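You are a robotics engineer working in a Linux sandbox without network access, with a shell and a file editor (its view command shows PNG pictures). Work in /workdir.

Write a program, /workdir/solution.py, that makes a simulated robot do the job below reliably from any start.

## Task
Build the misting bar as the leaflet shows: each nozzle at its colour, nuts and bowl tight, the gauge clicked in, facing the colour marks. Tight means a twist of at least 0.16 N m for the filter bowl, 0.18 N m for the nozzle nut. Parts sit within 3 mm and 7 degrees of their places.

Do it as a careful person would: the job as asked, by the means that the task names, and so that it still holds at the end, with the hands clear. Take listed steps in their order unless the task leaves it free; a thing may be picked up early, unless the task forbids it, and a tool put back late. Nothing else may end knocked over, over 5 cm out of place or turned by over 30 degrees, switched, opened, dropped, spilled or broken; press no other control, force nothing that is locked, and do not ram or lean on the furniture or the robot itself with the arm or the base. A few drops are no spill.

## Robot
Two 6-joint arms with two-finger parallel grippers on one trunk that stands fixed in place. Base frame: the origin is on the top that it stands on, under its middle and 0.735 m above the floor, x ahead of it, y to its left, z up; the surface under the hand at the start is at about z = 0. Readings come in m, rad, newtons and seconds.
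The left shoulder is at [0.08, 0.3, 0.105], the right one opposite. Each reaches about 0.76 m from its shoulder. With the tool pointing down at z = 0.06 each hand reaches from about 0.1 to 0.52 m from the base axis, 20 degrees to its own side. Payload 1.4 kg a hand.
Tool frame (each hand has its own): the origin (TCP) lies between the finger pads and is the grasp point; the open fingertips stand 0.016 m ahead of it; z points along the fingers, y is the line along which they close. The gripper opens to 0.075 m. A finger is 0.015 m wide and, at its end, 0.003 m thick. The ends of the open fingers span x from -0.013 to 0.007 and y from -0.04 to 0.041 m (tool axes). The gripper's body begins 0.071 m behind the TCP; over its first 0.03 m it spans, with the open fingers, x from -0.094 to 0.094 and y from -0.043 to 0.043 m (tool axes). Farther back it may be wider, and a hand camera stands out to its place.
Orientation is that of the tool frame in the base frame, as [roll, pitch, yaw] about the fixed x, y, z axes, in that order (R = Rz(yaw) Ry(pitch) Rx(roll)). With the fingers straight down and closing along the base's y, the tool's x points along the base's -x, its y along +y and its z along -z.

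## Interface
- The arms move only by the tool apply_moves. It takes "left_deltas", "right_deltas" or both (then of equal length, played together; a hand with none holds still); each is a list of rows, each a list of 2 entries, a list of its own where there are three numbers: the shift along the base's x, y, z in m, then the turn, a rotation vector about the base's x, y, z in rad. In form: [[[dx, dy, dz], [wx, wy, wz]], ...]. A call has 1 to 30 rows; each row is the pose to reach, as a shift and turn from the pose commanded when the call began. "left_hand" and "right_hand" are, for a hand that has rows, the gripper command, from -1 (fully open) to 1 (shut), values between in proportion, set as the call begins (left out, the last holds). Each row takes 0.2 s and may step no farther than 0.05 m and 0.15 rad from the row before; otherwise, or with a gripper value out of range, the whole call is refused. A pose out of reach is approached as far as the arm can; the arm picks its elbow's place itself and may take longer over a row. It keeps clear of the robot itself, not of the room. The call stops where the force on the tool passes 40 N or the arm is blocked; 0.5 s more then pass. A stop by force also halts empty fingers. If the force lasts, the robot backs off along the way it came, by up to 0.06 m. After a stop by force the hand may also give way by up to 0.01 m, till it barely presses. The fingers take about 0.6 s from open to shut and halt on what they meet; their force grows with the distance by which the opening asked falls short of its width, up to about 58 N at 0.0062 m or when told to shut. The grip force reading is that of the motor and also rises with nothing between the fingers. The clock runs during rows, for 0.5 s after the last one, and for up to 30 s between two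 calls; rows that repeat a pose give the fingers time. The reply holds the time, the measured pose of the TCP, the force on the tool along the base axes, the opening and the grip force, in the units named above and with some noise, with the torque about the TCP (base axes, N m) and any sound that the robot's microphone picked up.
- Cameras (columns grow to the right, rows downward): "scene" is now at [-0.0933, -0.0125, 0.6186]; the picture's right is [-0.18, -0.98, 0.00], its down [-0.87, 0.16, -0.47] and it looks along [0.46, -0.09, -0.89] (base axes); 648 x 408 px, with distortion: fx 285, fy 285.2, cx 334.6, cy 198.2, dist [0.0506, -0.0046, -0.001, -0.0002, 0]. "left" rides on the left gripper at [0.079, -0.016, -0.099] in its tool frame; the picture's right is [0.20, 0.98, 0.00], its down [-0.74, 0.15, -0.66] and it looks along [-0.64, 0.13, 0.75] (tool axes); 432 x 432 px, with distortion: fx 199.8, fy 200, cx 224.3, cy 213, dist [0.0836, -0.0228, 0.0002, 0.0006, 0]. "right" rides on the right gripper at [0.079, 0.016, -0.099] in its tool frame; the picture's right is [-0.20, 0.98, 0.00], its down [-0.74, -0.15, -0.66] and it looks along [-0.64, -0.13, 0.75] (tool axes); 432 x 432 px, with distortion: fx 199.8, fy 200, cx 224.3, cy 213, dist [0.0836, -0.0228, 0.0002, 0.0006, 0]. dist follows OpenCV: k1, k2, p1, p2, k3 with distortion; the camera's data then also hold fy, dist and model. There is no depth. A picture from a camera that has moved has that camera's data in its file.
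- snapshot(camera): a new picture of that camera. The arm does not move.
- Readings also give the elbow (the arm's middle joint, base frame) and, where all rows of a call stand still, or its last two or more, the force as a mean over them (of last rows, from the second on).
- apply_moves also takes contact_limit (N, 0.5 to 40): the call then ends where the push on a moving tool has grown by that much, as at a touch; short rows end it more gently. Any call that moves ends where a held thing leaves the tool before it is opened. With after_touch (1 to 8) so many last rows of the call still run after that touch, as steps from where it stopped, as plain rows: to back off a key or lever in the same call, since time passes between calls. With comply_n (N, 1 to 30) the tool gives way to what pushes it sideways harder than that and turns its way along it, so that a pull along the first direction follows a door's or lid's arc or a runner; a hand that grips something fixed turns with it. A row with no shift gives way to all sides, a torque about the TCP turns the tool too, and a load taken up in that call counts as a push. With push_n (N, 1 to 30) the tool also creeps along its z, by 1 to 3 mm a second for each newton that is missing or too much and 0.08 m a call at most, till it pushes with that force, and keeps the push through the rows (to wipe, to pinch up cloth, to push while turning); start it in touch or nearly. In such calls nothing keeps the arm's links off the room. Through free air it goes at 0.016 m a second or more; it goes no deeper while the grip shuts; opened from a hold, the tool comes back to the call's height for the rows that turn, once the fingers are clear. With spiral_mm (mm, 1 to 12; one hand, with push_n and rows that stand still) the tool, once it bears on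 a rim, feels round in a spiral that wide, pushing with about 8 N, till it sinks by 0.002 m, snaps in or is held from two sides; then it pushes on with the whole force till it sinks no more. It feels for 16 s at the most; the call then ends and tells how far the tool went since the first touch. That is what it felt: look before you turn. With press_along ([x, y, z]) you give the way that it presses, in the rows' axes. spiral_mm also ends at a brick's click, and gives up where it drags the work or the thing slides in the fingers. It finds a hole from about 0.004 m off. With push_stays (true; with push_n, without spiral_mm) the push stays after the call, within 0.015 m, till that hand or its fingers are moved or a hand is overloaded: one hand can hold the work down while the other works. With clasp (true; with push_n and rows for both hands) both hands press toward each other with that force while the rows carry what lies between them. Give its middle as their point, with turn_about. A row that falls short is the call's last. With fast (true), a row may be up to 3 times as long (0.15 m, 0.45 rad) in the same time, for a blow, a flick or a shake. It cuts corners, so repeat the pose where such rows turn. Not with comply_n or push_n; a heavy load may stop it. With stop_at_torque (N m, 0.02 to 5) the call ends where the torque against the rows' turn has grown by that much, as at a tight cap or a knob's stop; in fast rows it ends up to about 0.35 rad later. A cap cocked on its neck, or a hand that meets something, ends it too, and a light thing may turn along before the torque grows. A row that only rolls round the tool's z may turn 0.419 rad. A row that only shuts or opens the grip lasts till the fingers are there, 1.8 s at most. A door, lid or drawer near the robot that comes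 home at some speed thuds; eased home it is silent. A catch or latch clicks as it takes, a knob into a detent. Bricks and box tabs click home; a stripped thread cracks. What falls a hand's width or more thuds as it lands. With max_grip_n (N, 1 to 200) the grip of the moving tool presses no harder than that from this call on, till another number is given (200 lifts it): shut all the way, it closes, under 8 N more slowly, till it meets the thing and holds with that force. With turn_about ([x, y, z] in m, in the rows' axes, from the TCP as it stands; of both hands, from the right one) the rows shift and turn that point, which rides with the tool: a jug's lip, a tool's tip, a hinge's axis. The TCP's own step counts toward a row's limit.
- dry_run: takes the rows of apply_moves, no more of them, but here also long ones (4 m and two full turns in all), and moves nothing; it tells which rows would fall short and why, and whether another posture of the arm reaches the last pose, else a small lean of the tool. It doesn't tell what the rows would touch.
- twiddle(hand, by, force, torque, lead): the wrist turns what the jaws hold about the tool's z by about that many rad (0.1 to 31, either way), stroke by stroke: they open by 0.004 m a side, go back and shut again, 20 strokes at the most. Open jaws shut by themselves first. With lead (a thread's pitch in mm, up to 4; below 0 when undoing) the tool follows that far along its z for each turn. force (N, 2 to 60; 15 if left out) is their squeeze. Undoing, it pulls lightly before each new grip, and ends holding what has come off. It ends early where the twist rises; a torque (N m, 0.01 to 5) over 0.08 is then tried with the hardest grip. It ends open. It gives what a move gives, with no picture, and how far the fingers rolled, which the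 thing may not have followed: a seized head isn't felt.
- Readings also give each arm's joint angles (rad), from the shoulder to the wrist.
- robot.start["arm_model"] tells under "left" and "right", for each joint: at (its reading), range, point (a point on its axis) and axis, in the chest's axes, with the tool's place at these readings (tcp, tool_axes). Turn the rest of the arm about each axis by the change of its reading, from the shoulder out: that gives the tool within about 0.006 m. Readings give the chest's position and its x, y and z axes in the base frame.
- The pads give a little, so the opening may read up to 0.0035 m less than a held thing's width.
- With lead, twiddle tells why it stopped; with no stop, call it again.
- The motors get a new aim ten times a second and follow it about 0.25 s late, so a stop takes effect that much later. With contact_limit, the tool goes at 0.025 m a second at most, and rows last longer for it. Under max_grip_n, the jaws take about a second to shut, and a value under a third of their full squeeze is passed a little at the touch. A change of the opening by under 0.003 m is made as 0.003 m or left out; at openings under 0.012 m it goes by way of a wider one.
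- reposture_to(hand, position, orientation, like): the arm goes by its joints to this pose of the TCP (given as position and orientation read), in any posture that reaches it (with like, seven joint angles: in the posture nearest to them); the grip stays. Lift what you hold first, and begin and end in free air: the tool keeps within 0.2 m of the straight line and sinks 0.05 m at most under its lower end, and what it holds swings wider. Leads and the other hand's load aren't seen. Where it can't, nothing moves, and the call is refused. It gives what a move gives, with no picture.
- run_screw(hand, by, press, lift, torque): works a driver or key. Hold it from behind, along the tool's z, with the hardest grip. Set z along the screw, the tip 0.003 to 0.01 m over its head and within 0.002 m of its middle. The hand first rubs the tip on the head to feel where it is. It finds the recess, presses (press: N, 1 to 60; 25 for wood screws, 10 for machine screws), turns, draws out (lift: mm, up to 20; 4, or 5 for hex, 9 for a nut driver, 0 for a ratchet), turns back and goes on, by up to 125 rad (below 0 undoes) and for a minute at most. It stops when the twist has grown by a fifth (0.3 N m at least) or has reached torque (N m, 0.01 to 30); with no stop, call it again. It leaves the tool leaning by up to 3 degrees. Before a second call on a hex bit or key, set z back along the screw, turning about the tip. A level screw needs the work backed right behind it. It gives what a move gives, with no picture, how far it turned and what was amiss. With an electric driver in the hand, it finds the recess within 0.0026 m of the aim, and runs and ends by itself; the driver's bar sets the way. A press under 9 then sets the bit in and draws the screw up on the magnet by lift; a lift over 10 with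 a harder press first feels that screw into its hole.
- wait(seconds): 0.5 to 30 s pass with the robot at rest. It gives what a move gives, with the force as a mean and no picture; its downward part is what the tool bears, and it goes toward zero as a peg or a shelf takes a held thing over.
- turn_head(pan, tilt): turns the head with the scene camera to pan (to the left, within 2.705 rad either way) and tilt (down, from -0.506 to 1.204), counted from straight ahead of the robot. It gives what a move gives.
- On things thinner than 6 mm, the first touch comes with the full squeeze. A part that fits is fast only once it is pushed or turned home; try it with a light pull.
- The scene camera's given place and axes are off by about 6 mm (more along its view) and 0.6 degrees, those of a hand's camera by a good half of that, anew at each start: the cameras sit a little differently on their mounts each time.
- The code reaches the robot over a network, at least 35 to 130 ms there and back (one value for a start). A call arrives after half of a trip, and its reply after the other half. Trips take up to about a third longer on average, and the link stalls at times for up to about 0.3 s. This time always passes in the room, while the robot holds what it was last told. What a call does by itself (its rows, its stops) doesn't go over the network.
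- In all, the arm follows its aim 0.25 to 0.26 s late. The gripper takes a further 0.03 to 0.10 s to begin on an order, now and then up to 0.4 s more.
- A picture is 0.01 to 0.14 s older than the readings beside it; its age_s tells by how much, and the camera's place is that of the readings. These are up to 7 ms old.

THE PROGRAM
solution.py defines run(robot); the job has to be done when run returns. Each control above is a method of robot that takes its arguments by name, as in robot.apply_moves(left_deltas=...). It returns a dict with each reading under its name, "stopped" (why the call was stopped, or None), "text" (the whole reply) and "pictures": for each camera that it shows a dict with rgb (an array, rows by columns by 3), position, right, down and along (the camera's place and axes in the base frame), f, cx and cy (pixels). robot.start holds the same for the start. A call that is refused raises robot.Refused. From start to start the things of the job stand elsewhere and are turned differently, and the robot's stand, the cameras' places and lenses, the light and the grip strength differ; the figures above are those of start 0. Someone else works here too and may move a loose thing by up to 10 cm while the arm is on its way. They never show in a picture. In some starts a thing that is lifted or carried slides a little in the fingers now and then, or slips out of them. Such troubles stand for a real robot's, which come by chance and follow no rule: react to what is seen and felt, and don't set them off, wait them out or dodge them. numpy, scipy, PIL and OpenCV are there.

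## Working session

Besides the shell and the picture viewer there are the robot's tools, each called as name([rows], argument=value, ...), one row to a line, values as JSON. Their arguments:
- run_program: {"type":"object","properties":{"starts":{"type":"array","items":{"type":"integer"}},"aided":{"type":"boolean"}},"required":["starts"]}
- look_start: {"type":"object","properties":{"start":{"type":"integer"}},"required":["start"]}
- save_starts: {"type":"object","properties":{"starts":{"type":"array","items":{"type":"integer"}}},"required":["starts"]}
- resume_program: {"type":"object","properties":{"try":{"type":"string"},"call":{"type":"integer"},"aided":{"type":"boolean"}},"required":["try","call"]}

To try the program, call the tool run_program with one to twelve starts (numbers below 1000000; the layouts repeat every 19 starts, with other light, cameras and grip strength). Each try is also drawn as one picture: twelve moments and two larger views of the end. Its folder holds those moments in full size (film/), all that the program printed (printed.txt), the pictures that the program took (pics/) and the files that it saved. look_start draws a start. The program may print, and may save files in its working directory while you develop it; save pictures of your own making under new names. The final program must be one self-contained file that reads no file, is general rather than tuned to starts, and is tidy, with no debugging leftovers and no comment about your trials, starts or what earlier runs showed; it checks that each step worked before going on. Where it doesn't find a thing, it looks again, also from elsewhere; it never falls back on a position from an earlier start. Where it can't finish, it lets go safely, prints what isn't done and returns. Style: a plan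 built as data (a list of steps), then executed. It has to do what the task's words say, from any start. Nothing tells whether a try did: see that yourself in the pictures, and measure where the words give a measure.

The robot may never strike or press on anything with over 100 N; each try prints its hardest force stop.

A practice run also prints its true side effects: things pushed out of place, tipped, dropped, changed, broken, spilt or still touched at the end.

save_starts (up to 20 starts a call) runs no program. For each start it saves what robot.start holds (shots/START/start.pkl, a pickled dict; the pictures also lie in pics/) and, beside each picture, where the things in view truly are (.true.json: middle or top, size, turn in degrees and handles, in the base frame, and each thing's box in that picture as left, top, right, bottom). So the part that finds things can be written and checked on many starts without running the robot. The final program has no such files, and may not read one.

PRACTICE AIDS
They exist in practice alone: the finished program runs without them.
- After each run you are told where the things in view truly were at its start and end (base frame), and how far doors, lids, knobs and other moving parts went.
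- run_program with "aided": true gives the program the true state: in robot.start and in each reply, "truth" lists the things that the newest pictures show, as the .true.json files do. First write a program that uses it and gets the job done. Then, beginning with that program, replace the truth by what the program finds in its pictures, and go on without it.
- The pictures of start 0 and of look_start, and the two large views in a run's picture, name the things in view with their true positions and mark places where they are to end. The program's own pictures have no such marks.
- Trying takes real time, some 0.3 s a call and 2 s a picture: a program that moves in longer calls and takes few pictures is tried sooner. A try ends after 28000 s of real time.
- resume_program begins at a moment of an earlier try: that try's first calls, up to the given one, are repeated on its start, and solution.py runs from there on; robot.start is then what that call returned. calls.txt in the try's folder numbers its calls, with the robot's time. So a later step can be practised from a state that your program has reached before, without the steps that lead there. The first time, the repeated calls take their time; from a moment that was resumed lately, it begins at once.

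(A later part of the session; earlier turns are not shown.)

```bash
cd /workdir; cat src/m7_plan.py
```

```text
from m6_arm import *  # dev

# ---------------------------------------------------------------- planning: clearances, routes, grasps

UNDERSIDE = unit(np.array([way for way in itertools.product((-1, 0, 1), (-1, 0, 1), (-1, 0)) if any(way)], float))


@functools.lru_cache(None)
def hand_points(width, fine=False):
    """Points all over the hand at an opening in mm, and the clearance that each must keep."""
    sections = np.array([(s[0][2], s[0][0], s[3][0], s[0][1], s[3][1]) for s in FINGER_SECTIONS[::-1]], float)
    points = []
    for z in range(16, -69, -2) if fine else (16, 9, 1, -10, -23, -36, -52, -68):
        back, front, inner, outer = (np.interp(z, sections[:, 0], column) for column in sections.T[1:])
        points += [(x, side * (width / 2 + y), z) for side in (-1, 1) for y in (inner, outer)
                   for x in np.linspace(back, front, int((front - back) / (2 if fine else 7 - z / 10)) + 2)]
    points += itertools.product(np.linspace(-96, 8, 6), np.linspace(-45, 45, 5), [-70])
    points += itertools.product((-96, -44, 8), (-45, 0, 45), (-100, -135, -170))
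    points += itertools.product((40, 70, 96), (-36, 0, 36), (-76, -100, -130))
    points = np.array(points) * MM
    return points, (np.interp(points[:, 2], [-0.06, 0.016], [6, 0.3]) + np.interp(points[:, 0], [-0.09, -0.03], [6, 0])) * MM


def balls(hand, q):
    """The arm as balls, from the shoulder to the fingertips: centres and radii."""
    tool, (root, elbow, forearm, wrist, motor) = chain(hand, q)
    centres = [root, (2 * root + elbow) / 3, (root + 2 * elbow) / 3, elbow, (elbow + forearm) / 2, forearm, wrist, motor,
               tool([-0.044, 0, -0.1]), tool([0.079, 0, -0.099]), tool([-0.02, 0, -0.04]), tool.p]
    return np.stack(centres, -2), np.array([50, 45, 45, 55, 50, 50, 45, 40, 60, 30, 50, 30]) * MM


def self_room(hand, q):
    """Distance of the hand's corners from its own upper arm, the column and the feet of the arms."""
    def from_rod(a, b):
        a, way = np.atleast_2d(a)[:, None], np.atleast_2d(b - a)[:, None]
        share = np.clip(((corners - a) * way).sum(-1) / (way**2).sum(-1), 0, 1)
        return norm(corners - a - share[..., None] * way, axis=-1)

    tool, (root, elbow, *_) = chain(hand, q)
    half = np.array([(-5, 34, -6), (-35, 22, -44), (-78, 50, -63), (-6, 48, -64), (-46, 20, -126)])
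    corners = tool(np.r_[half, half * [1, -1, 1], [(81, -17 * SIDE[hand], -118), (42, -19 * SIDE[hand], -95)]] * MM)
    beyond = abs(np.stack([corners[..., 0] - 0.06, abs(corners[..., 1]) - 0.3, corners[..., 2]], -1)) - [0.053, 0.122, 0.079]
    return np.min([from_rod(root, elbow) - 0.065, from_rod(0.018 * X, np.array([-0.198, 0, 0.5])) - 0.064,
                   norm(np.maximum(beyond, 0), axis=-1) + np.minimum(beyond.max(-1), 0)], (0, 2))


@dataclass
class Grasps:
    """The ways to hold a kind of part: tool poses in its frame, with width, tilt from its axis, style and cost."""
    tool: Pose
    width: np.ndarray
    tilt: np.ndarray
    style: np.ndarray
    cost: np.ndarray

    @property
    def by_ends(self):
        return abs(self.tool.R[:, 2, 1]) > 0.9


@functools.lru_cache(None)
def grasps_of(kind):
    """The grasps that keep the fingers off the part's shoulders. Those down at its stem are for when it lies."""
    rows, style = [], 0
    for width, level, overs in kind.holds:
        pads = hand_points(round(width), True)[0]
        for spin, over in itertools.product((0,) if kind.round else (0, 180), overs):
            style += 1
            for tilt in np.array([tilt for tilt in range(-175, 181, 5) if level > kind.stem[0] or abs(tilt) >= 80]) * DEG:
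                R = about(Z, spin * DEG) @ about(Y, -tilt) @ DOWN
                tool = Pose(level * MM * Z + R @ np.array([-1, 0, over - 16]) * MM, R)
                slip = (3 + 3 * abs(np.sin(tilt))) * MM
                if kind.model.distance(np.r_[tool(pads), tool(pads) - slip * Z]).min() > -0.8 * MM:
                    rows.append((tool.p, R, width * MM, tilt, style, 0.5 * (1 - over / overs[0])))
    length, lying = kind.model.points[:, 2].max(), about(Y, kind.parkings[-1][0] * DEG)
    for over, R in itertools.product(kind.ends, lying.T @ about(Z, np.array([90, -90]) * DEG) @ DOWN):
        style += 1
        rows.append((length / 2 * Z + R @ np.array([-1, 0, over - 16]) * MM, R, length, 90 * DEG, style, 1.0))
    p, R, *rest = map(np.array, zip(*rows))
    return Grasps(Pose(p, R), *rest)


@dataclass(eq=False)
class Hole:
    """Where a part's foot goes in: the mouth in the frame of a body, how far below the mouth the part is let go,
    the heights above the mouth at which the foot is lined up, how far off the middle it may be, and the part
    that has to be there already."""
    body: Body
    mouth: np.ndarray
    depth: float
    hovers: tuple = (0.004,)
    play: float = 0.0008
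    under: Part = None


@dataclass(eq=False)
class Station:
    """A pose in which a part is taken or put.

    lift: the straight way up from it. slack: how far the part may lean when let go there.
    tilt: how far the tool may lean from the part's axis. gap: how much wider than the part the fingers open.
    askew: whether the part is not quite in this pose until the fingers close on it."""
    pose: Pose
    lift: float = 0.02
    slack: float = 0.0
    tilt: float = np.pi
    cost: float = 0.0
    gap: float = 0.013
    hole: Hole = None
    askew: bool = False

    @property
    def filling(self):
        """Whether the part goes into a close hole here, which the camera should then see from the side."""
        return self.hole is not None and self.hole.play < 0.0015

    @property
    def rise(self):
        """How much farther the shoulder swings the hand up after the lift."""
        return max(self.hole.hovers[0] + 0.01, 0.03) if self.hole else 0.04 - self.lift


class Planner:
    """Finds clear routes, grasps, and places to put a part down for a better grasp."""

    TRANSIT = 0.075
    EFFORT = np.array([1.5, 1.5, 1.2, 0.8, 0.8, 0.6])

    def __init__(self, arms):
        self.arms = arms
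        self.lookouts = {arm: self.postures(arm.hand) for arm in arms}

    @staticmethod
    def postures(hand, count=5000):
        """A stock of postures with the hand above everything on the bench."""
        swing, reach, height, tilt, lean, roll = np.random.default_rng(0).uniform(
            (-1.5, 0.1, 0.11, -0.3, -0.4, -1.9), (1.6, 0.56, 0.24, 0.9, 0.4, 1.9), (count, 6)).T
        facing = about(Z, SIDE[hand] * swing)
        place = shoulder(hand) * [1, 1, 0] + facing[:, :, 0] * reach[:, None] + np.outer(height, Z)
        q = inverse(hand, Pose(place, facing @ about(Y, -tilt) @ about(X, lean) @ about(Z, roll) @ DOWN))
        return q[joint_room(q) > 0.12]

    @staticmethod
    def hand_room(arm, q, width, terrain, load=None):
        """Clearance to spare over the bench in each of these postures, with the points of a load in the tool's frame."""
        points, margins = hand_points(round(width / MM))
        if load is not None:
            points, margins = np.r_[points, load], np.r_[margins, np.zeros(len(load))]
        centres, radii = balls(arm.hand, arm.rig.true(q))
        shell = centres[:, 4:8, None] + arm.rig.base + (radii[4:8, None, None] + 0.003) * UNDERSIDE
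        return np.minimum((terrain.clearance(arm.rig.tool(q)(points)) - margins).min(-1), terrain.clearance(shell).min((1, 2)))

    def body_room(self, arm, q, terrain, others=False, leeway=0.0):
        """Clearance to spare from the walls and the robot itself in each of these postures.

        others: whether the other arm counts where it is now, rather than out of the way."""
        centres, radii = balls(arm.hand, q)
        spare = [((point - arm.rig.base - centres[:, 1:]) @ normal - radii[1:]).min(1) - 0.02 for point, normal in terrain.walls]
        apart = self.apart(arm, q, arm.other.q if others else HOMES[0])
        return np.min(spare + [self_room(arm.hand, q) - 0.008 * (1 - leeway), apart - 0.04 + 0.008 * leeway], 0)

    def room(self, arm, q, width, terrain, load=None, others=False):
        return np.minimum(self.hand_room(arm, q, width, terrain, load), self.body_room(arm, q, terrain, others))

    @staticmethod
    def apart(arm, q, other_q):
        """Distance of one arm in each of these postures from the other arm in one posture."""
        centres, radii = balls(arm.hand, q)
        return (norm(centres[:, :, None] - balls(arm.other.hand, other_q)[0], axis=-1) - radii[:, None] - radii).min((1, 2))

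    def route(self, arm, goal, width, terrain, load=None):
        """Joint waypoints that take the arm clear of everything to the goal, or None."""
        ends = np.array([arm.links, goal])
        if self.body_room(arm, ends[1:], terrain, True, 1.0)[0] < -0.006:
            return None
        tools, spare = arm.rig.tool(ends), self.room(arm, ends, width, terrain, load, True)
        tips = np.vstack([hand_points(round(width / MM))[0][::3]] + [load] * (load is not None))
        lowest = tools(tips)[..., 2].min(1)

        def clear(q, want):
            poses = arm.rig.tool(q)
            away = poses.p[:, None] - tools.p
            floor = np.minimum((lowest - 0.01 + np.maximum(norm(away[..., :2], axis=-1) - 0.025, 0)).min(1), self.TRANSIT)
            need = np.minimum((spare - 2 * MM + 0.1 * norm(away, axis=-1)).min(1), want)
            return (poses(tips)[..., 2].min(1) >= floor) & (self.room(arm, q, width, terrain, load, True) >= need)

        def passable(a, b, want):
            path = subdivided(arm.hand, np.array([a, b]), 0.012, 0.08)
            return clear(path[::4], want).all() and clear(path, want).all()

        lifts = [ends - SHOULDER * angle for angle in (0.07, 0.15, 0.26, 0.42)]
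        lifts += [arm.rig.joints(tools.shifted(rise * Z)) for rise in (0.02, 0.045, 0.08, 0.13)]
        stock = self.lookouts[arm]
        detours = stock[np.argsort(norm((stock[:, None] - ends) * self.EFFORT, axis=-1).sum(1))[:400:6]]
        for want, extra in itertools.product((0.016, 0.007), ([], [detours, HOMES])):
            nodes = np.vstack(lifts + extra)
            nodes = nodes[joint_room(nodes) >= min(joint_room(ends).min(), 0.02)]
            nodes = np.vstack([ends, nodes[clear(nodes, want)] if len(nodes) else nodes])
            costs, checked = norm((nodes[:, None] - nodes) * self.EFFORT, axis=-1) + 0.05, set()
            for _ in range(400):
                before = dijkstra(costs, indices=1, return_predecessors=True)[1]
                if before[0] < 0:
                    break
                way = [0]
                while way[-1] != 1:
                    way.append(before[way[-1]])
                for leg in sorted(set(zip(way, way[1:])) - checked, key=min):
                    checked.add(leg)
                    if not passable(*nodes[list(leg)], want):
                        costs[leg] = costs[leg[::-1]] = 0
                        break
                else:
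                    return nodes[way[1:]]
        return None

    def rate(self, arm, tools, width, station, terrain, leeway=0.0):
        """Cost of using each of these tool poses at the station; infinite where the arm cannot.

        leeway, from 0 to 1, eats into the safety margins."""
        cost = np.full(len(tools.p), np.inf)
        i = np.flatnonzero((tools.axis[:, 2] < 0.1 * leeway - 0.35) & (abs(tools.R[:, 2, 1]) < 0.65))
        if not len(i):
            return cost
        q, lifted = arm.rig.joints(tools[i]), arm.rig.joints(tools[i].shifted(station.lift * Z))
        reach = np.minimum(joint_room(q), joint_room(lifted) + 0.04)
        i, q, lifted, reach = (values[reach > 0.09 - 0.05 * leeway] for values in (i, q, lifted, reach))
        raised = lifted - np.outer(station.rise / norm((tools.p[i] - shoulder(arm.hand))[:, :2], axis=1), SHOULDER)
        for each in np.unique(width[i]):
            k = width[i] == each
            spare = np.min([self.hand_room(arm, q[k], each + station.gap, terrain) + 0.003 * leeway]
                           + [self.body_room(arm, at[k], terrain, False, leeway) for at in (q, lifted, raised)], 0)
            lean, sight = angle_between(tools.axis[i[k]], -Z), tools.R[i[k], 2] @ unit(arm.rig.mount.p)
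            cost[i[k]] = (np.where(spare > 0, 0.8 * np.exp(-np.maximum(spare, 0) / 0.002), np.inf)
                          + 1.5 * np.exp(-reach[k] / 0.15) + 0.8 * lean**2 + 3 * tools.R[i[k], 2, 1] ** 2
                          + 0.05 * q[k, 5] ** 2 + 0.5 * (q[k, 4] - np.pi / 2) ** 2 + 3 * np.minimum(q[k, 1] + 0.1, 0) ** 2
                          + 4 * np.minimum(sight - 0.5, 0) ** 2 + 8 * np.maximum(sight - 0.92, 0) * station.filling)
        return cost

    @staticmethod
    def spins(kind, pose, count=24):
        """The poses that are the same to this kind of part, beginning with the one whose y is level."""
        if not kind.round:
            return Pose(pose.p[None], pose.R[None])
        level = turn_onto(Z, pose.axis) @ about(Z, np.arctan2(pose.axis[1], pose.axis[0]))
        return Pose(np.tile(pose.p, (count, 1)), level @ about(Z, np.arange(count) * 2 * np.pi / count))

    def options(self, arm, kind, station, terrain, leeway):
        """For each grasp of the kind, its least cost at the station and the tool pose that has it."""
        grasps, spins = grasps_of(kind), self.spins(kind, station.pose, 72 if leeway else 24)
        tools = spins[:, None] @ grasps.tool
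        usable = np.broadcast_to((abs(grasps.tilt) <= station.tilt + 1e-6) & ~(grasps.by_ends & station.askew), tools.p.shape[:2])
        cost, widths = np.full(usable.shape, np.inf), np.broadcast_to(grasps.width, usable.shape)
        cost[usable] = self.rate(arm, tools[usable], widths[usable], station, terrain, leeway)
        return cost.min(0), tools[cost.argmin(0), np.arange(cost.shape[1])]

    def first_leg(self, kind, source, goal, tiers, options, shunned):
        """The arm, grasp, tool pose and station of the first carry on the best way from source to goal, or None.

        tiers: groups of stations on the way, each tried only if those before offer no good way.
        options: gives each arm's options at a station. shunned: (arm, tool pose) of grasps that have failed."""
        grasps = grasps_of(kind)
        leaning = abs((grasps.tilt[:, None] - grasps.tilt + np.pi) % (2 * np.pi) - np.pi)
        leaning[grasps.style[:, None] != grasps.style] = np.inf
        stations, takes, puts, leg = [], [], [], None
        for good, tier in zip((3.5, 7.0, np.inf), itertools.chain([[source, goal]], tiers)):
            for station in tier:
                found = options(station)
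                penalty = np.where(leaning <= station.slack + 1e-6, 2.5 * np.minimum(leaning, 1), np.inf)
                stations.append(station)
                takes.append(np.array([cost + grasps.cost for cost, _ in found]))
                puts.append(np.array([(cost + penalty).min(1) + station.cost for cost, _ in found]))
                if station is source:
                    tools = [tool for _, tool in found]
                    for arm, tool in shunned:
                        a = self.arms.index(arm)
                        takes[0][a] += 1.5 * (norm(tools[a].minus(tool)[:, 3:], axis=1) < 12 * DEG)
            legs = np.array([[(take + put).min() for put in puts] for take in takes])
            rest = np.where(np.arange(len(stations)) == 1, 0, np.inf)
            for _ in range(3):
                rest[2:] = (legs + rest).min(1)[2:]
            best = (legs[0] + rest).argmin()
            total = legs[0, best] + rest[best]
            if total < np.inf:
                a, g = np.unravel_index((takes[0] + puts[best]).argmin(), takes[0].shape)
                leg = self.arms[a], g, tools[a][g], stations[best]
                S.total = total  # dev
            if total < good:
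                break
        return leg

    def way(self, part, goal, tiers, terrain, shunned):
        """The first carry for a part, with the width to which the fingers open; or None.

        Where no square grasp fits, the fingers come askew and turn the part as they close."""
        kind = part.kind
        centre, pivot = part.pose(kind.holds[0][1] * MM * Z), Z if kind.round else part.pose.R[:, 0]
        options = functools.lru_cache(None)(
            lambda station, leeway: [self.options(arm, kind, station, terrain, leeway) for arm in self.arms])
        for leeway, skew in ((0, 0), (0.5, 0), (1, 0), (1, 25), (1, -25), (1, 45), (1, -45)):
            source = Station(part.pose.turned(about(pivot, skew * DEG), centre),
                             gap=0.013 + 0.0003 * abs(skew) * kind.round, askew=bool(skew))
            leg = self.first_leg(kind, source, goal, tiers, lambda s: options(s, leeway * (s in (source, goal))), shunned)
            if leg:
                arm, grasp, tool, station = leg
                width = grasps_of(kind).width[grasp]
                S.grasp = grasp, leeway, skew  # dev
                return arm, tool, width, min(width + source.gap, arm.OPEN), station
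        return None

    def put_pose(self, arm, station, terrain):
        """The best tool pose for putting the held part at the station, or None."""
        kind, in_hand = arm.part.kind, arm.in_hand
        leans = np.arange(-station.slack, station.slack + 1e-6, 5 * DEG)
        tools = self.spins(kind, station.pose)[:, None] @ Pose(np.zeros((len(leans), 3)), about(in_hand.R[1], leans)) @ in_hand.inv
        tools = Pose(tools.p.reshape(-1, 3), tools.R.reshape(-1, 3, 3))
        if not station.hole:
            parts = tools @ in_hand
            tools = tools.shifted((station.pose(kind.model.centre) - parts(kind.model.centre)) * [1, 1, 0])
            points = (tools @ in_hand)(kind.model.points)
            tools = tools.shifted(Z * (terrain.under(points) - points[..., 2]).max(1)[:, None])
        for leeway in (0.0, 0.5, 1.0):
            cost = self.rate(arm, tools, np.full(len(tools.p), arm.width), station, terrain, leeway)
            cost += 2.5 * np.tile(abs(leans), len(cost) // len(leans)) + 0.15 * norm(tools.minus(arm.tool)[:, 3:], axis=1)
            if cost.min() < np.inf:
                return tools[cost.argmin()]
        return None

    def stroke(self, kind, foot, terrain):
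        """The arm and tool poses of the best clockwise stroke for screwing a part down, or None."""
        (width, level, *_), best = kind.turning, (0, None)
        for arm, tilt in itertools.product(self.arms, (0, 5, 10, 15, 20)):
            outward = foot - shoulder(arm.hand)
            yaws = np.arctan2(outward[1], outward[0]) + np.arange(100, -101, -5) * DEG
            R = about(Y, -tilt * DEG) @ DOWN
            tools = Pose(foot, about(Z, yaws)) @ Pose((level + 6) * MM * Z + R @ np.array([-1, 0, -10]) * MM, R)
            q = arm.rig.joints(tools)
            free = joint_room(q) > 0.12
            if free.any():
                raised = q[free] - SHOULDER * 0.04 / norm(outward[:2])
                free[free] = np.minimum(self.room(arm, q[free], (width + 14) * MM, terrain) - 0.004,
                                        self.body_room(arm, raised, terrain)) > 0
                run = max(np.split(np.arange(len(q)), np.flatnonzero(~free)), key=len)
                run = run[free[run]]
                if len(run) > 8 and 5 * len(run) - 3 * tilt + 100 > best[0]:
                    best = 5 * len(run) - 3 * tilt + 100, (arm, tools[run])
        return best[1]
```

```bash
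cd /workdir; cat src/m5_find.py | sed -n 60,344p; cat src/m3_models.py | sed -n 60,146p
```

```text
# Log brightness, log red/green and log blue/green of each material, then their spreads.
LOOKS = {
    "wood": (4.95, 0.175, -0.27, 0.27, 0.04, 0.05), "table": (4.95, -0.14, -0.07, 0.3, 0.05, 0.04),
    "stain": (4.8, -0.05, -0.16, 0.25, 0.07, 0.07), "rack": (4.55, 0.235, -0.28, 0.4, 0.05, 0.07),
    "hole": (3.8, 0.2, -0.22, 0.45, 0.09, 0.1), "plate": (4.75, 0, 0, 0.4, 0.05, 0.05),
    "pipe": (5.05, 0, 0, 0.3, 0.04, 0.04), "bore": (4.3, 0, 0, 0.45, 0.06, 0.06),
    "black": (3.9, 0.02, 0, 0.38, 0.07, 0.07), "pit": (3.4, 0.04, -0.03, 0.5, 0.13, 0.13),
    "red": (4.5, 0.88, -0.07, 0.3, 0.22, 0.1), "yellow": (4.75, 0.18, -1.1, 0.25, 0.07, 0.27),
    "green": (4.5, -0.62, -0.48, 0.3, 0.16, 0.13), "blue": (4.65, -0.45, 0.53, 0.3, 0.13, 0.12),
    "orange": (4.75, 0.56, -0.57, 0.3, 0.1, 0.16), "seal": (4.35, 0.65, -0.18, 0.3, 0.17, 0.09),
    "white": (5.3, 0.025, -0.04, 0.24, 0.035, 0.045), "gauze": (4.5, 0.05, -0.06, 0.32, 0.05, 0.06),
    "mesh": (5.0, 0.015, -0.025, 0.33, 0.04, 0.055), "band": (5.0, 0.035, -0.075, 0.3, 0.04, 0.05),
    "glass": (4.95, -0.06, 0.02, 0.25, 0.045, 0.055), "brass": (4.3, 0.3, -0.95, 0.42, 0.09, 0.22),
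    "glint": (5.4, 0.1, -0.66, 0.35, 0.06, 0.1), "case": (4.0, 0.0, 0.02, 0.45, 0.06, 0.06),
    "dial": (4.95, 0.06, -0.09, 0.4, 0.04, 0.05),
}
ALSO_LIKE = {"table": "stain", "rack": "wood", "brass": "glint", "case": "black", "dial": "white"}
STRAY = np.float32(1.0)


class Patch:
    """A sampled part of a picture, with the evidence that each material gives against what is known to be there."""

    def __init__(self, view, world, centre, half, stride):
        self.view, self.stride = view, stride
        steps = [c + stride * np.arange(-int(h / stride), int(h / stride) + 1) for c, h in zip(centre, half)]
        self.uv = np.stack(np.meshgrid(*steps), -1)
        self.shape = self.uv.shape[:2]
        self.rays = view.ray(self.uv.reshape(-1, 2))
        colour = np.log(sum(view.sample(self.uv + stride * np.array(e)) for e in
                            itertools.product((-0.25, 0.25), repeat=2)) / 4 + 12)
        self.features = np.stack([colour.mean(-1), colour[..., 0] - colour[..., 1], colour[..., 2] - colour[..., 1]], -1)
        depth, _, _, material, _ = view.cast(world + view.robot, self.rays)
        self.depth, material = depth.reshape(self.shape), material.reshape(self.shape)
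        blur = np.ones((2 * int(np.ceil(2.5 / stride)) + 1,) * 2, np.uint8)
        self._density = {}
        self.known = np.zeros(self.shape, np.float32)
        self.seen = view.inside(self.uv, 0)
        for m in np.unique(material):
            name, near = list(PALETTE)[m], cv2.dilate((material == m).astype(np.uint8), blur) > 0
            if name in ("unknown", "finger"):
                self.seen &= ~near
            else:
                self.known = np.maximum(self.known, near * self.density(name))

    def density(self, name):
        if name not in self._density:
            mean, spread = np.float32(LOOKS[name][:3]), np.float32(LOOKS[name][3:])
            off = (((self.features - mean) / spread) ** 2).sum(-1)
            also = self.density(ALSO_LIKE[name]) if name in ALSO_LIKE else 0
            self._density[name] = np.maximum((1 + off / 8) ** -5.5 / spread.prod(), also)
        return self._density[name]

    def evidence(self, m):
        """From -1, where the picture shows what was known already, to 1, where it shows this material instead."""
        ratio = (self.density(list(PALETTE)[m]) + STRAY) / (self.known + STRAY)
        return np.clip(np.log(ratio) / 2.5, -1, 1) * self.seen

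    def sample_area(self, point):
        """What one sample covers at this point, in square millimetres."""
        return (self.stride * norm(point - self.view.pose.p) / self.view.focal[0] / MM) ** 2

    def paint(self, model, pose):
        """The model's material at each sample where it would show, else -1."""
        depth, piece, _ = model.cast(pose.inv(self.view.pose.p), self.rays @ pose.R)
        shows = depth.reshape(self.shape) < self.depth + 3 * MM
        return np.where(shows, model.material[piece].reshape(self.shape), -1)

    def match(self, model, pose):
        """Best summed evidence for the model near this pose, and the pose shifted there."""
        paint = self.paint(model, pose)
        rows, columns = np.nonzero(paint >= 0)
        if len(rows) < 4:
            return -np.inf, pose
        cut = paint[rows.min():rows.max() + 1, columns.min():columns.max() + 1]
        total = sum(cv2.matchTemplate(self.evidence(m), np.float32(cut == m), cv2.TM_CCORR) for m in np.unique(cut[cut >= 0]))
        row, column = np.unravel_index(total.argmax(), total.shape)
        middle = pose(model.centre)
        uv = self.view.pixel(middle) + self.stride * np.array([column - columns.min(), row - rows.min()])
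        return total.max(), pose.shifted(self.view.at_height(uv, middle[2]) - middle)

    def verdict(self, model, pose):
        """Summed evidence, the samples that show the model, and the share of its surroundings that look as expected."""
        paint = self.paint(model, pose)
        shows = (paint >= 0) & self.seen
        total = sum(self.evidence(m)[paint == m].sum() for m in np.unique(paint[shows]))
        grown = [cv2.dilate(np.uint8(paint >= 0), np.ones((n, n), np.uint8)) > 0 for n in (5, 11)]
        around = grown[1] & ~grown[0] & self.seen
        return total, shows.sum(), (self.known[around] > 3 * STRAY).mean() if around.any() else 1.0


@dataclass(eq=False)
class Part(Body):
    """A part of the kit. seat: its pose in the bar's frame once it is fitted. perch: a pose in which it is propped.
    fast: whether it is screwed tight or clicked in."""
    kind: Kind = None
    sure: float = 0.0
    seat: Pose = None
    perch: Pose = None
    fast: bool = False

    @property
    def middle(self):
        return self.pose(self.model.centre)

    @property
    def tip(self):
        return angle_between(self.pose.axis, Z)


def patch_around(view, world, middle, radius, samples=15):
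    half = radius * view.focal[0] / max((middle - view.pose.p) @ view.pose.R[:, 2], 0.05)
    return Patch(view, world, view.pixel(middle), (half, half), max(half / samples, 1.0))


def exposure(view, part, world):
    """Share of the part that the view shows unhidden, leaving out a stem that may stand in a hole."""
    points = part.model.points[::5]
    points = part.pose(points[points[:, 2] >= part.kind.stem[0] * MM - 1e-6] if part.tip < 25 * DEG else points)
    ahead = (points - view.pose.p) @ view.pose.R[:, 2] > 0.04
    depth = view.cast([b for b in world if b is not part] + view.robot, unit(points - view.pose.p))[0]
    return (ahead & view.inside(view.pixel(points), 4) & (depth > norm(points - view.pose.p, axis=1) - 6 * MM)).mean()


def judge(part, views, world):
    """Evidence for the part in square millimetres, its mean per sample, and how ordinary its surroundings look."""
    others = [b for b in world if b is not part]
    area = total = count = 0
    ordinary = []
    for view in views:
        patch = patch_around(view, others, part.middle, 1.5 * part.model.girth)
        evidence, shown, around = patch.verdict(part.model, part.pose)
        area += evidence * patch.sample_area(part.middle)
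        total, count = total + evidence, count + shown
        ordinary.append(around)
    return area / len(views), total / max(count, 8), np.mean(ordinary)


def presence(part, fit, views, world):
    """How well edges and colours together bear out a part where one is expected; about 0.4 divides yes from no."""
    return fit.quality + 0.5 * judge(part, views, world)[1]


class Finder:
    """Tells which loose part lies at a place and how, given the ground that it may rest on."""

    def __init__(self, ground, board):
        self.ground, self.board = ground, board

    def sockets(self, kind):
        """Where the foot of such a part is when it stands in one of its holes on the board."""
        return self.board.pose((np.reshape(kind.sockets, (-1, 4))[:, :3] - kind.stem[0] * Z) * MM)

    def socketed(self, part):
        """If the part stands in one of its holes, its upright pose there and how firmly to believe in that."""
        upright = part.pose.turned(turn_onto(part.pose.axis, Z), part.middle)
        for place, (*_, bore) in zip(self.sockets(part.kind), part.kind.sockets):
            loose = bore - part.kind.stem[1] > 3
            if part.tip < (24 if loose else 12) * DEG and min(norm((place - p)[:2]) for p in (upright.p, part.pose.p)) < 6 * MM:
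                lean = 0.06 if part.kind.round or not loose else 0.2
                return Pose(place, upright.R), (0.002, 0.002, 0.0015, lean, lean, 0.5)
        return None

    def rest_of(self, part):
        """The nearest pose in which the part could be at rest, and how firmly to believe in it."""
        pose = part.pose
        if part.perch:
            return part.perch, (0.002, 0.002, 0.002, 0.06, 0.06, 0.5)
        if socketed := self.socketed(part):
            return socketed
        if part.tip < 5 * DEG:
            upright = pose.turned(turn_onto(pose.axis, Z), part.middle)
            return self.ground.settled(part.model, upright), (0.004, 0.004, 0.0015, 0.03, 0.03, 0.5)
        lying = min((about(Y, tip * DEG)[2] for tip in part.kind.rests), key=lambda up: abs(up[2] - pose.axis[2])
                    - (not part.kind.round) * up @ pose.R[2])
        if part.kind.round:
            lying = np.r_[unit(pose.R[2, :2]) * abs(lying[0]), lying[2]]
        if angle_between(lying, pose.R[2]) < 12 * DEG:
            pose = pose.turned(turn_onto(pose.R @ lying, Z), part.middle)
            return self.ground.settled(part.model, pose), (0.004, 0.004, 0.0018, 0.05, 0.05, 0.3)
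        return self.ground.settled(part.model, pose), (0.004, 0.004, 0.002, 0.12, 0.12, 0.3)

    def refine(self, part, views, world, reaches=((6, 4), (3, 2), (2,))):
        for reach in reaches:
            anchor, sigmas = self.rest_of(part)
            fit = fit_body(part, views, world, stiffness(sigmas), reach, anchor)
        return fit

    def turn_stem(self, pose, patches):
        """Turns the gauge about its dial until its stem lies on brass. Returns the square millimetres that bear
        that out, and the pose."""
        def tried(angle):
            turned = pose.turned(about(pose.R[:, 0], angle * DEG), pose(DIAL.centre))
            if angle and turned.p[2] < self.ground.under(turned.p) - 0.002:
                return -np.inf, turned
            return sum(patch.evidence(brass)[patch.paint(GAUGE.model, turned) == brass].sum() * patch.sample_area(turned.p)
                       for patch in patches) - 8 * bool(angle), turned

        brass = MATERIAL["brass"]
        for angles in (range(0, 360, 18), (0, -9, 9)):
            area, pose = max(map(tried, angles), key=lambda found: found[0])
        return area, pose

    def guesses(self, kind, patch, middle):
        """For each way of resting, the best matching poses of this kind around a point seen in the patch."""
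        def lying(R):
            place = middle
            for _ in range(2):
                pose = self.ground.settled(model, Pose(place - R @ model.centre, R))
                place = view.at_height(view.pixel(middle), pose(model.centre)[2])
            return patch.match(model, pose.shifted(place - pose(model.centre)))

        def best_turn(match, rest, symmetric):
            best = max((match(about(Z, yaw * DEG) @ rest) for yaw in range(0, 1 if symmetric else 360, 30)), key=lambda m: m[0])
            for step in () if symmetric else (15 * DEG, 7.5 * DEG):
                best = max([best] + [match(about(Z, yaw) @ best[1].R) for yaw in (-step, step)], key=lambda m: m[0])
            return best

        view, model = patch.view, kind.model if kind.round else DIAL
        for tip in kind.rests + (-72, 72) * (not kind.round):
            rest = about(Y, tip * DEG)
            score, pose = best_turn(lying, rest, abs(rest[2, 2 if kind.round else 0]) > 0.99)
            area, pose = (0, pose) if kind.round or score < 3 else self.turn_stem(pose, [patch])
            yield score + area / patch.sample_area(middle), pose
        for socket in self.sockets(kind):
            centre = socket + kind.model.centre
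            if norm(view.at_height(view.pixel(middle), centre[2]) - centre) < 0.02 + 0.01 * (not kind.round):
                yield best_turn(lambda R: patch.match(kind.model, Pose(socket, R)), np.eye(3), kind.round)

    def follow_up(self, part, view, world, reach=0.012):
        """Finds a known part again near where it was. Returns how sure that is."""
        score, pose = patch_around(view, world, part.middle, part.model.girth + reach, 40).match(part.model, part.pose)
        if score > 3 and not part.perch:
            part.pose = pose
        self.appraise(part, [view], world)
        return part.sure

    def appraise(self, part, views, world):
        """Fits the part to the views that show it. Returns its worth, and sets how sure it is."""
        usable = [view for view in views if exposure(view, part, world) > 0.65]
        part.sure = 0.0
        if not usable:
            return 0.0
        fit, most = self.refine(part, usable, world), np.inf
        if part.kind is GAUGE and not (part.perch or self.socketed(part)):
            others = [body for body in world if body is not part]
            stem, part.pose = self.turn_stem(part.pose, [patch_around(view, others, part.pose(DIAL.centre), 0.052, 30)
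                                                         for view in usable])
            fit, most = self.refine(part, usable, world, ((3, 2), (2,))), 0.85 + stem / 250
            fit.quality += np.clip(stem / len(usable) / 900, 0, 0.2)
        area, mean, ordinary = judge(part, usable, world)
        part.sure = min(fit.quality / (0.42 if len(usable) > 1 else 0.52), mean / 0.35, ordinary / 0.55, most)
        log("   app", part.kind.name, mm(part.middle), round(part.tip / DEG), len(usable), np.round([area, mean, ordinary, fit.quality], 2)) if S.verbose else 0  # dev
        return max(area, 0) * fit.quality

    def identify(self, kinds, middle, views, world, reach=0.008):
        """The part of one of these kinds that best explains the views near a point, or None."""
        patch = patch_around(views[0], world, middle, 1.5 * max(k.model.girth for k in kinds) + reach, 24)
        guesses = sorted(((score, kind, pose) for kind in kinds for score, pose in self.guesses(kind, patch, middle)),
                         key=lambda g: -g[0])
        parts = [Part(kind.model, pose, kind=kind) for score, kind, pose in guesses[:6] if score > max(0.55 * guesses[0][0], 3)]
        worths = [self.appraise(part, views, world) * (part.sure > 0.7) for part in parts]
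        return parts[np.argmax(worths)] if any(worths) else None

    def blobs(self, kinds, view, world):
        """Places where the view shows something new in the colours of these kinds, with the kinds that may be there."""
        size = np.array(view.image.shape[1::-1])
        patch = Patch(view, world, size / 2, size / 2 - 2, 2.0)
        place = view.pose.p + patch.rays.reshape(*patch.shape, 3) * patch.depth[..., None]
        within = (patch.depth < 0.8) & (place[..., 0] > -0.12) & (place[..., 0] < 0.7) & (abs(place[..., 1]) < 0.8)
        groups = {}
        for kind in kinds:
            groups.setdefault(kind.shade, []).append(kind)
        found = []
        for shade, group in groups.items():
            new = np.uint8(within & (np.max([patch.evidence(MATERIAL[name]) for name in shade], 0) > 0.6))
            count, labels, stats, centres = cv2.connectedComponentsWithStats(
                cv2.morphologyEx(new, cv2.MORPH_OPEN, np.ones((2, 2), np.uint8)))
            for i in range(1, count):
                uv = patch.uv[0, 0] + patch.stride * (centres[i] - 0.5)
                depth = np.median(patch.depth[labels == i])
                area = stats[i, cv2.CC_STAT_AREA] * (patch.stride * depth / view.focal[0] / MM) ** 2
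                if 50 < area < 9000:
                    found.append((area, view.pose.p + view.ray(uv) * (depth - 15 * MM), group))
        return [f[1:] for f in sorted(found, key=lambda f: -f[0])]
    pieces = lathe([(0, 30, 125, 125, "unknown"), (30, 500, 70, 70, "unknown")], (-15, 0, 0))
    for y in (-300, 300):
        pieces += box((18, 102), (y - 106, y + 106), (0, 12), "unknown")
        pieces += lathe([(0, 75, 84, 84, "unknown")], (60, y, 0))
    return Model(pieces)


FINGER_SECTIONS = [[(x, y, 16) for x in (-4.4, 6.4) for y in (0, 2.6)],
                   [(x, y, -10.7) for x in (-31, 6.7) for y in (0.3, 7.2)],
                   [(x, y, -36) for x in (-56, 6.8) for y in (3, 17.5)],
                   [(x, y, -68) for x in (-88, 10) for y in (3, 32)]]


def hand_model(width):
    """The gripper at this opening. Only the ends of the fingers are true enough to be fitted to pictures."""
    pieces = box((-96, 6), (-62, 62), (-150, -64), "unknown")
    for side in (-1, 1):
        for near, far, material in zip(FINGER_SECTIONS, FINGER_SECTIONS[1:], ("finger", "finger", "unknown")):
            pieces += hull([(x, side * (width / MM / 2 + y), z) for x, y, z in near + far], material)
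    return Model(pieces)


def limb_model(hand, q, with_hand):
    """An arm as rough rods."""
    tool, links = chain(hand, q)
    ends = links[:4] + [tool([-0.044, 0, -0.09])]
    rods = [(a, b, 105) for a, b in zip(ends, ends[1:])][:4 if with_hand else 2]
    if with_hand:
        rods += [(tool([-0.04, 0, -0.11]), tool([-0.03, 0, -0.03]), 170),
                 (tool([-0.02, 0, -0.04]), tool([-0.005, 0, 0.0]), 120),
                 (tool([0, 0, -0.12]), tool([0.085, 0, -0.1]), 65)]
    return Model([piece for a, b, d in rods
                  for piece in lathe([(-25, norm(b - a) / MM + 25, d, d, "unknown")], a / MM, unit(b - a))])


@dataclass(eq=False)
class Kind:
    """A kind of part. Its frame stands on the middle of its foot, with z up as it goes on the bar.

    shade: the materials by which it is spotted. rests: the ways it can lie, as tips about y in degrees.
    holds: (width, level, how far the fingertips may pass that level), for fingers that close along its y.
    parkings: (tip, by how much it may lean when let go) for putting it down. squeeze: the grip force for it.
    ends: how far the fingertips may pass its axis when they take it by its ends, if they can.
    sockets: the holes on the board that it can stand in. stem: length and width of what goes into them.
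    turning: width, level of the fingertips, and the grip forces for running it down its thread and for tightening."""
    name: str
    model: Model
    shade: tuple
    rests: tuple
    holds: tuple
    parkings: tuple
    squeeze: float
    ends: tuple = ()
    sockets: tuple = ()
    stem: tuple = (0, 0)
    turning: tuple = None
    round: bool = True


def nozzle_kind(colour):
    shape = [(0, 3.7, 4.8, 4.8), (3.7, 6.7, 17.8, 17.8), (6.7, 25.2, 11.7, 11.7), (25.2, 30.8, 11.7, 7)]
    return Kind(colour + " nozzle", Model(lathe([row + (colour,) for row in shape])), (colour,), (0, 30, 99),
                ((11.7, 18, (7, 4)), (11.7, 21.5, (5, 3.5)), (17.8, 3, (6, 2.5))), ((99, 20),), 20, (4.5,),
                tuple(NOZZLE_RACK + STRAINER_RACK), (3.7, 4.8))


PALE, DARK = ("white", "mesh"), ("black",)
NOZZLES = {colour: nozzle_kind(colour) for colour in MARKS}
STRAINER = Kind("strainer", Model(lathe([(0, 3, 5.5, 10.3, "gauze"), (3, 16.2, 10.3, 10.3, "gauze"),
                                         (16.2, 20.9, 18, 18, "white"), (20.9, 20.95, 6.6, 6.6, "bore")])),
                PALE, (0, 39, 76, 180), ((17.8, 18.6, (5.5, 3.5, 1.8)),), ((76, 20),), 22, (4.5,),
                tuple(STRAINER_RACK), (16.2, 10.3))
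NUT = Kind("nut", Model(lathe([(0.45, 0.5, 20, 20, "pit"), (0.5, 17.2, 29, 29, "black"),
                               (17.2, 20.3, 29, 26.6, "black"), (20.3, 20.35, 12.8, 12.8, "pit")])),
           DARK, (0, 28, 90, 180), ((28.5, 11, (7, 4)),), ((0, 25), (90, 10)), 20, (8,), turning=(28.5, 5, 28, 40))
SCREEN = Kind("screen", Model(lathe([(0, 0.5, 22.4, 22.4, "mesh"), (0.5, 5, 22.9, 22.9, "band"),
                                     (5, 24.2, 22.4, 22.4, "mesh"), (24.2, 28.8, 22.9, 22.9, "band"),
                                     (28.8, 48, 22.4, 22.4, "mesh"), (48, 52.5, 22.9, 22.9, "band"),
                                     (52.5, 53, 22.4, 22.4, "mesh")])),
              PALE, (0, 90), ((22.6, 42, (12, 6)),), ((0, 10), (90, 20)), 15, (7,))
BOWL = Kind("bowl", Model(lathe([(-0.05, 0, 36.8, 36.8, "pit"), (0, 16, 48.5, 48.5, "black"),
                                 (16, 57, 42.5, 42.5, "glass"), (57, 60, 42.5, 37, "glass")])),
            DARK, (0, 93, 180), ((48.5, 9, (6,)), (42, 34, (12,))), ((0, 20), (93, 20)), 20, turning=(42, 32, 22, 30))
DIAL = Model(lathe([(-10.35, -10.3, 38, 38, "dial"), (-10.3, 10.3, 42, 42, "case")], (0, 0, 44), X))
GAUGE = Kind("gauge", Model(lathe([(0, 12, 7.7, 7.7, "brass"), (12, 24, 13.6, 13.6, "brass")]) + DIAL.pieces),
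             DARK, (0, -90, 90), ((42, 44, (10, 6)),), ((-90, 20),), 30, (), tuple(GAUGE_BLOCK + STRAINER_RACK),
             (12, 7.7), round=False)
```

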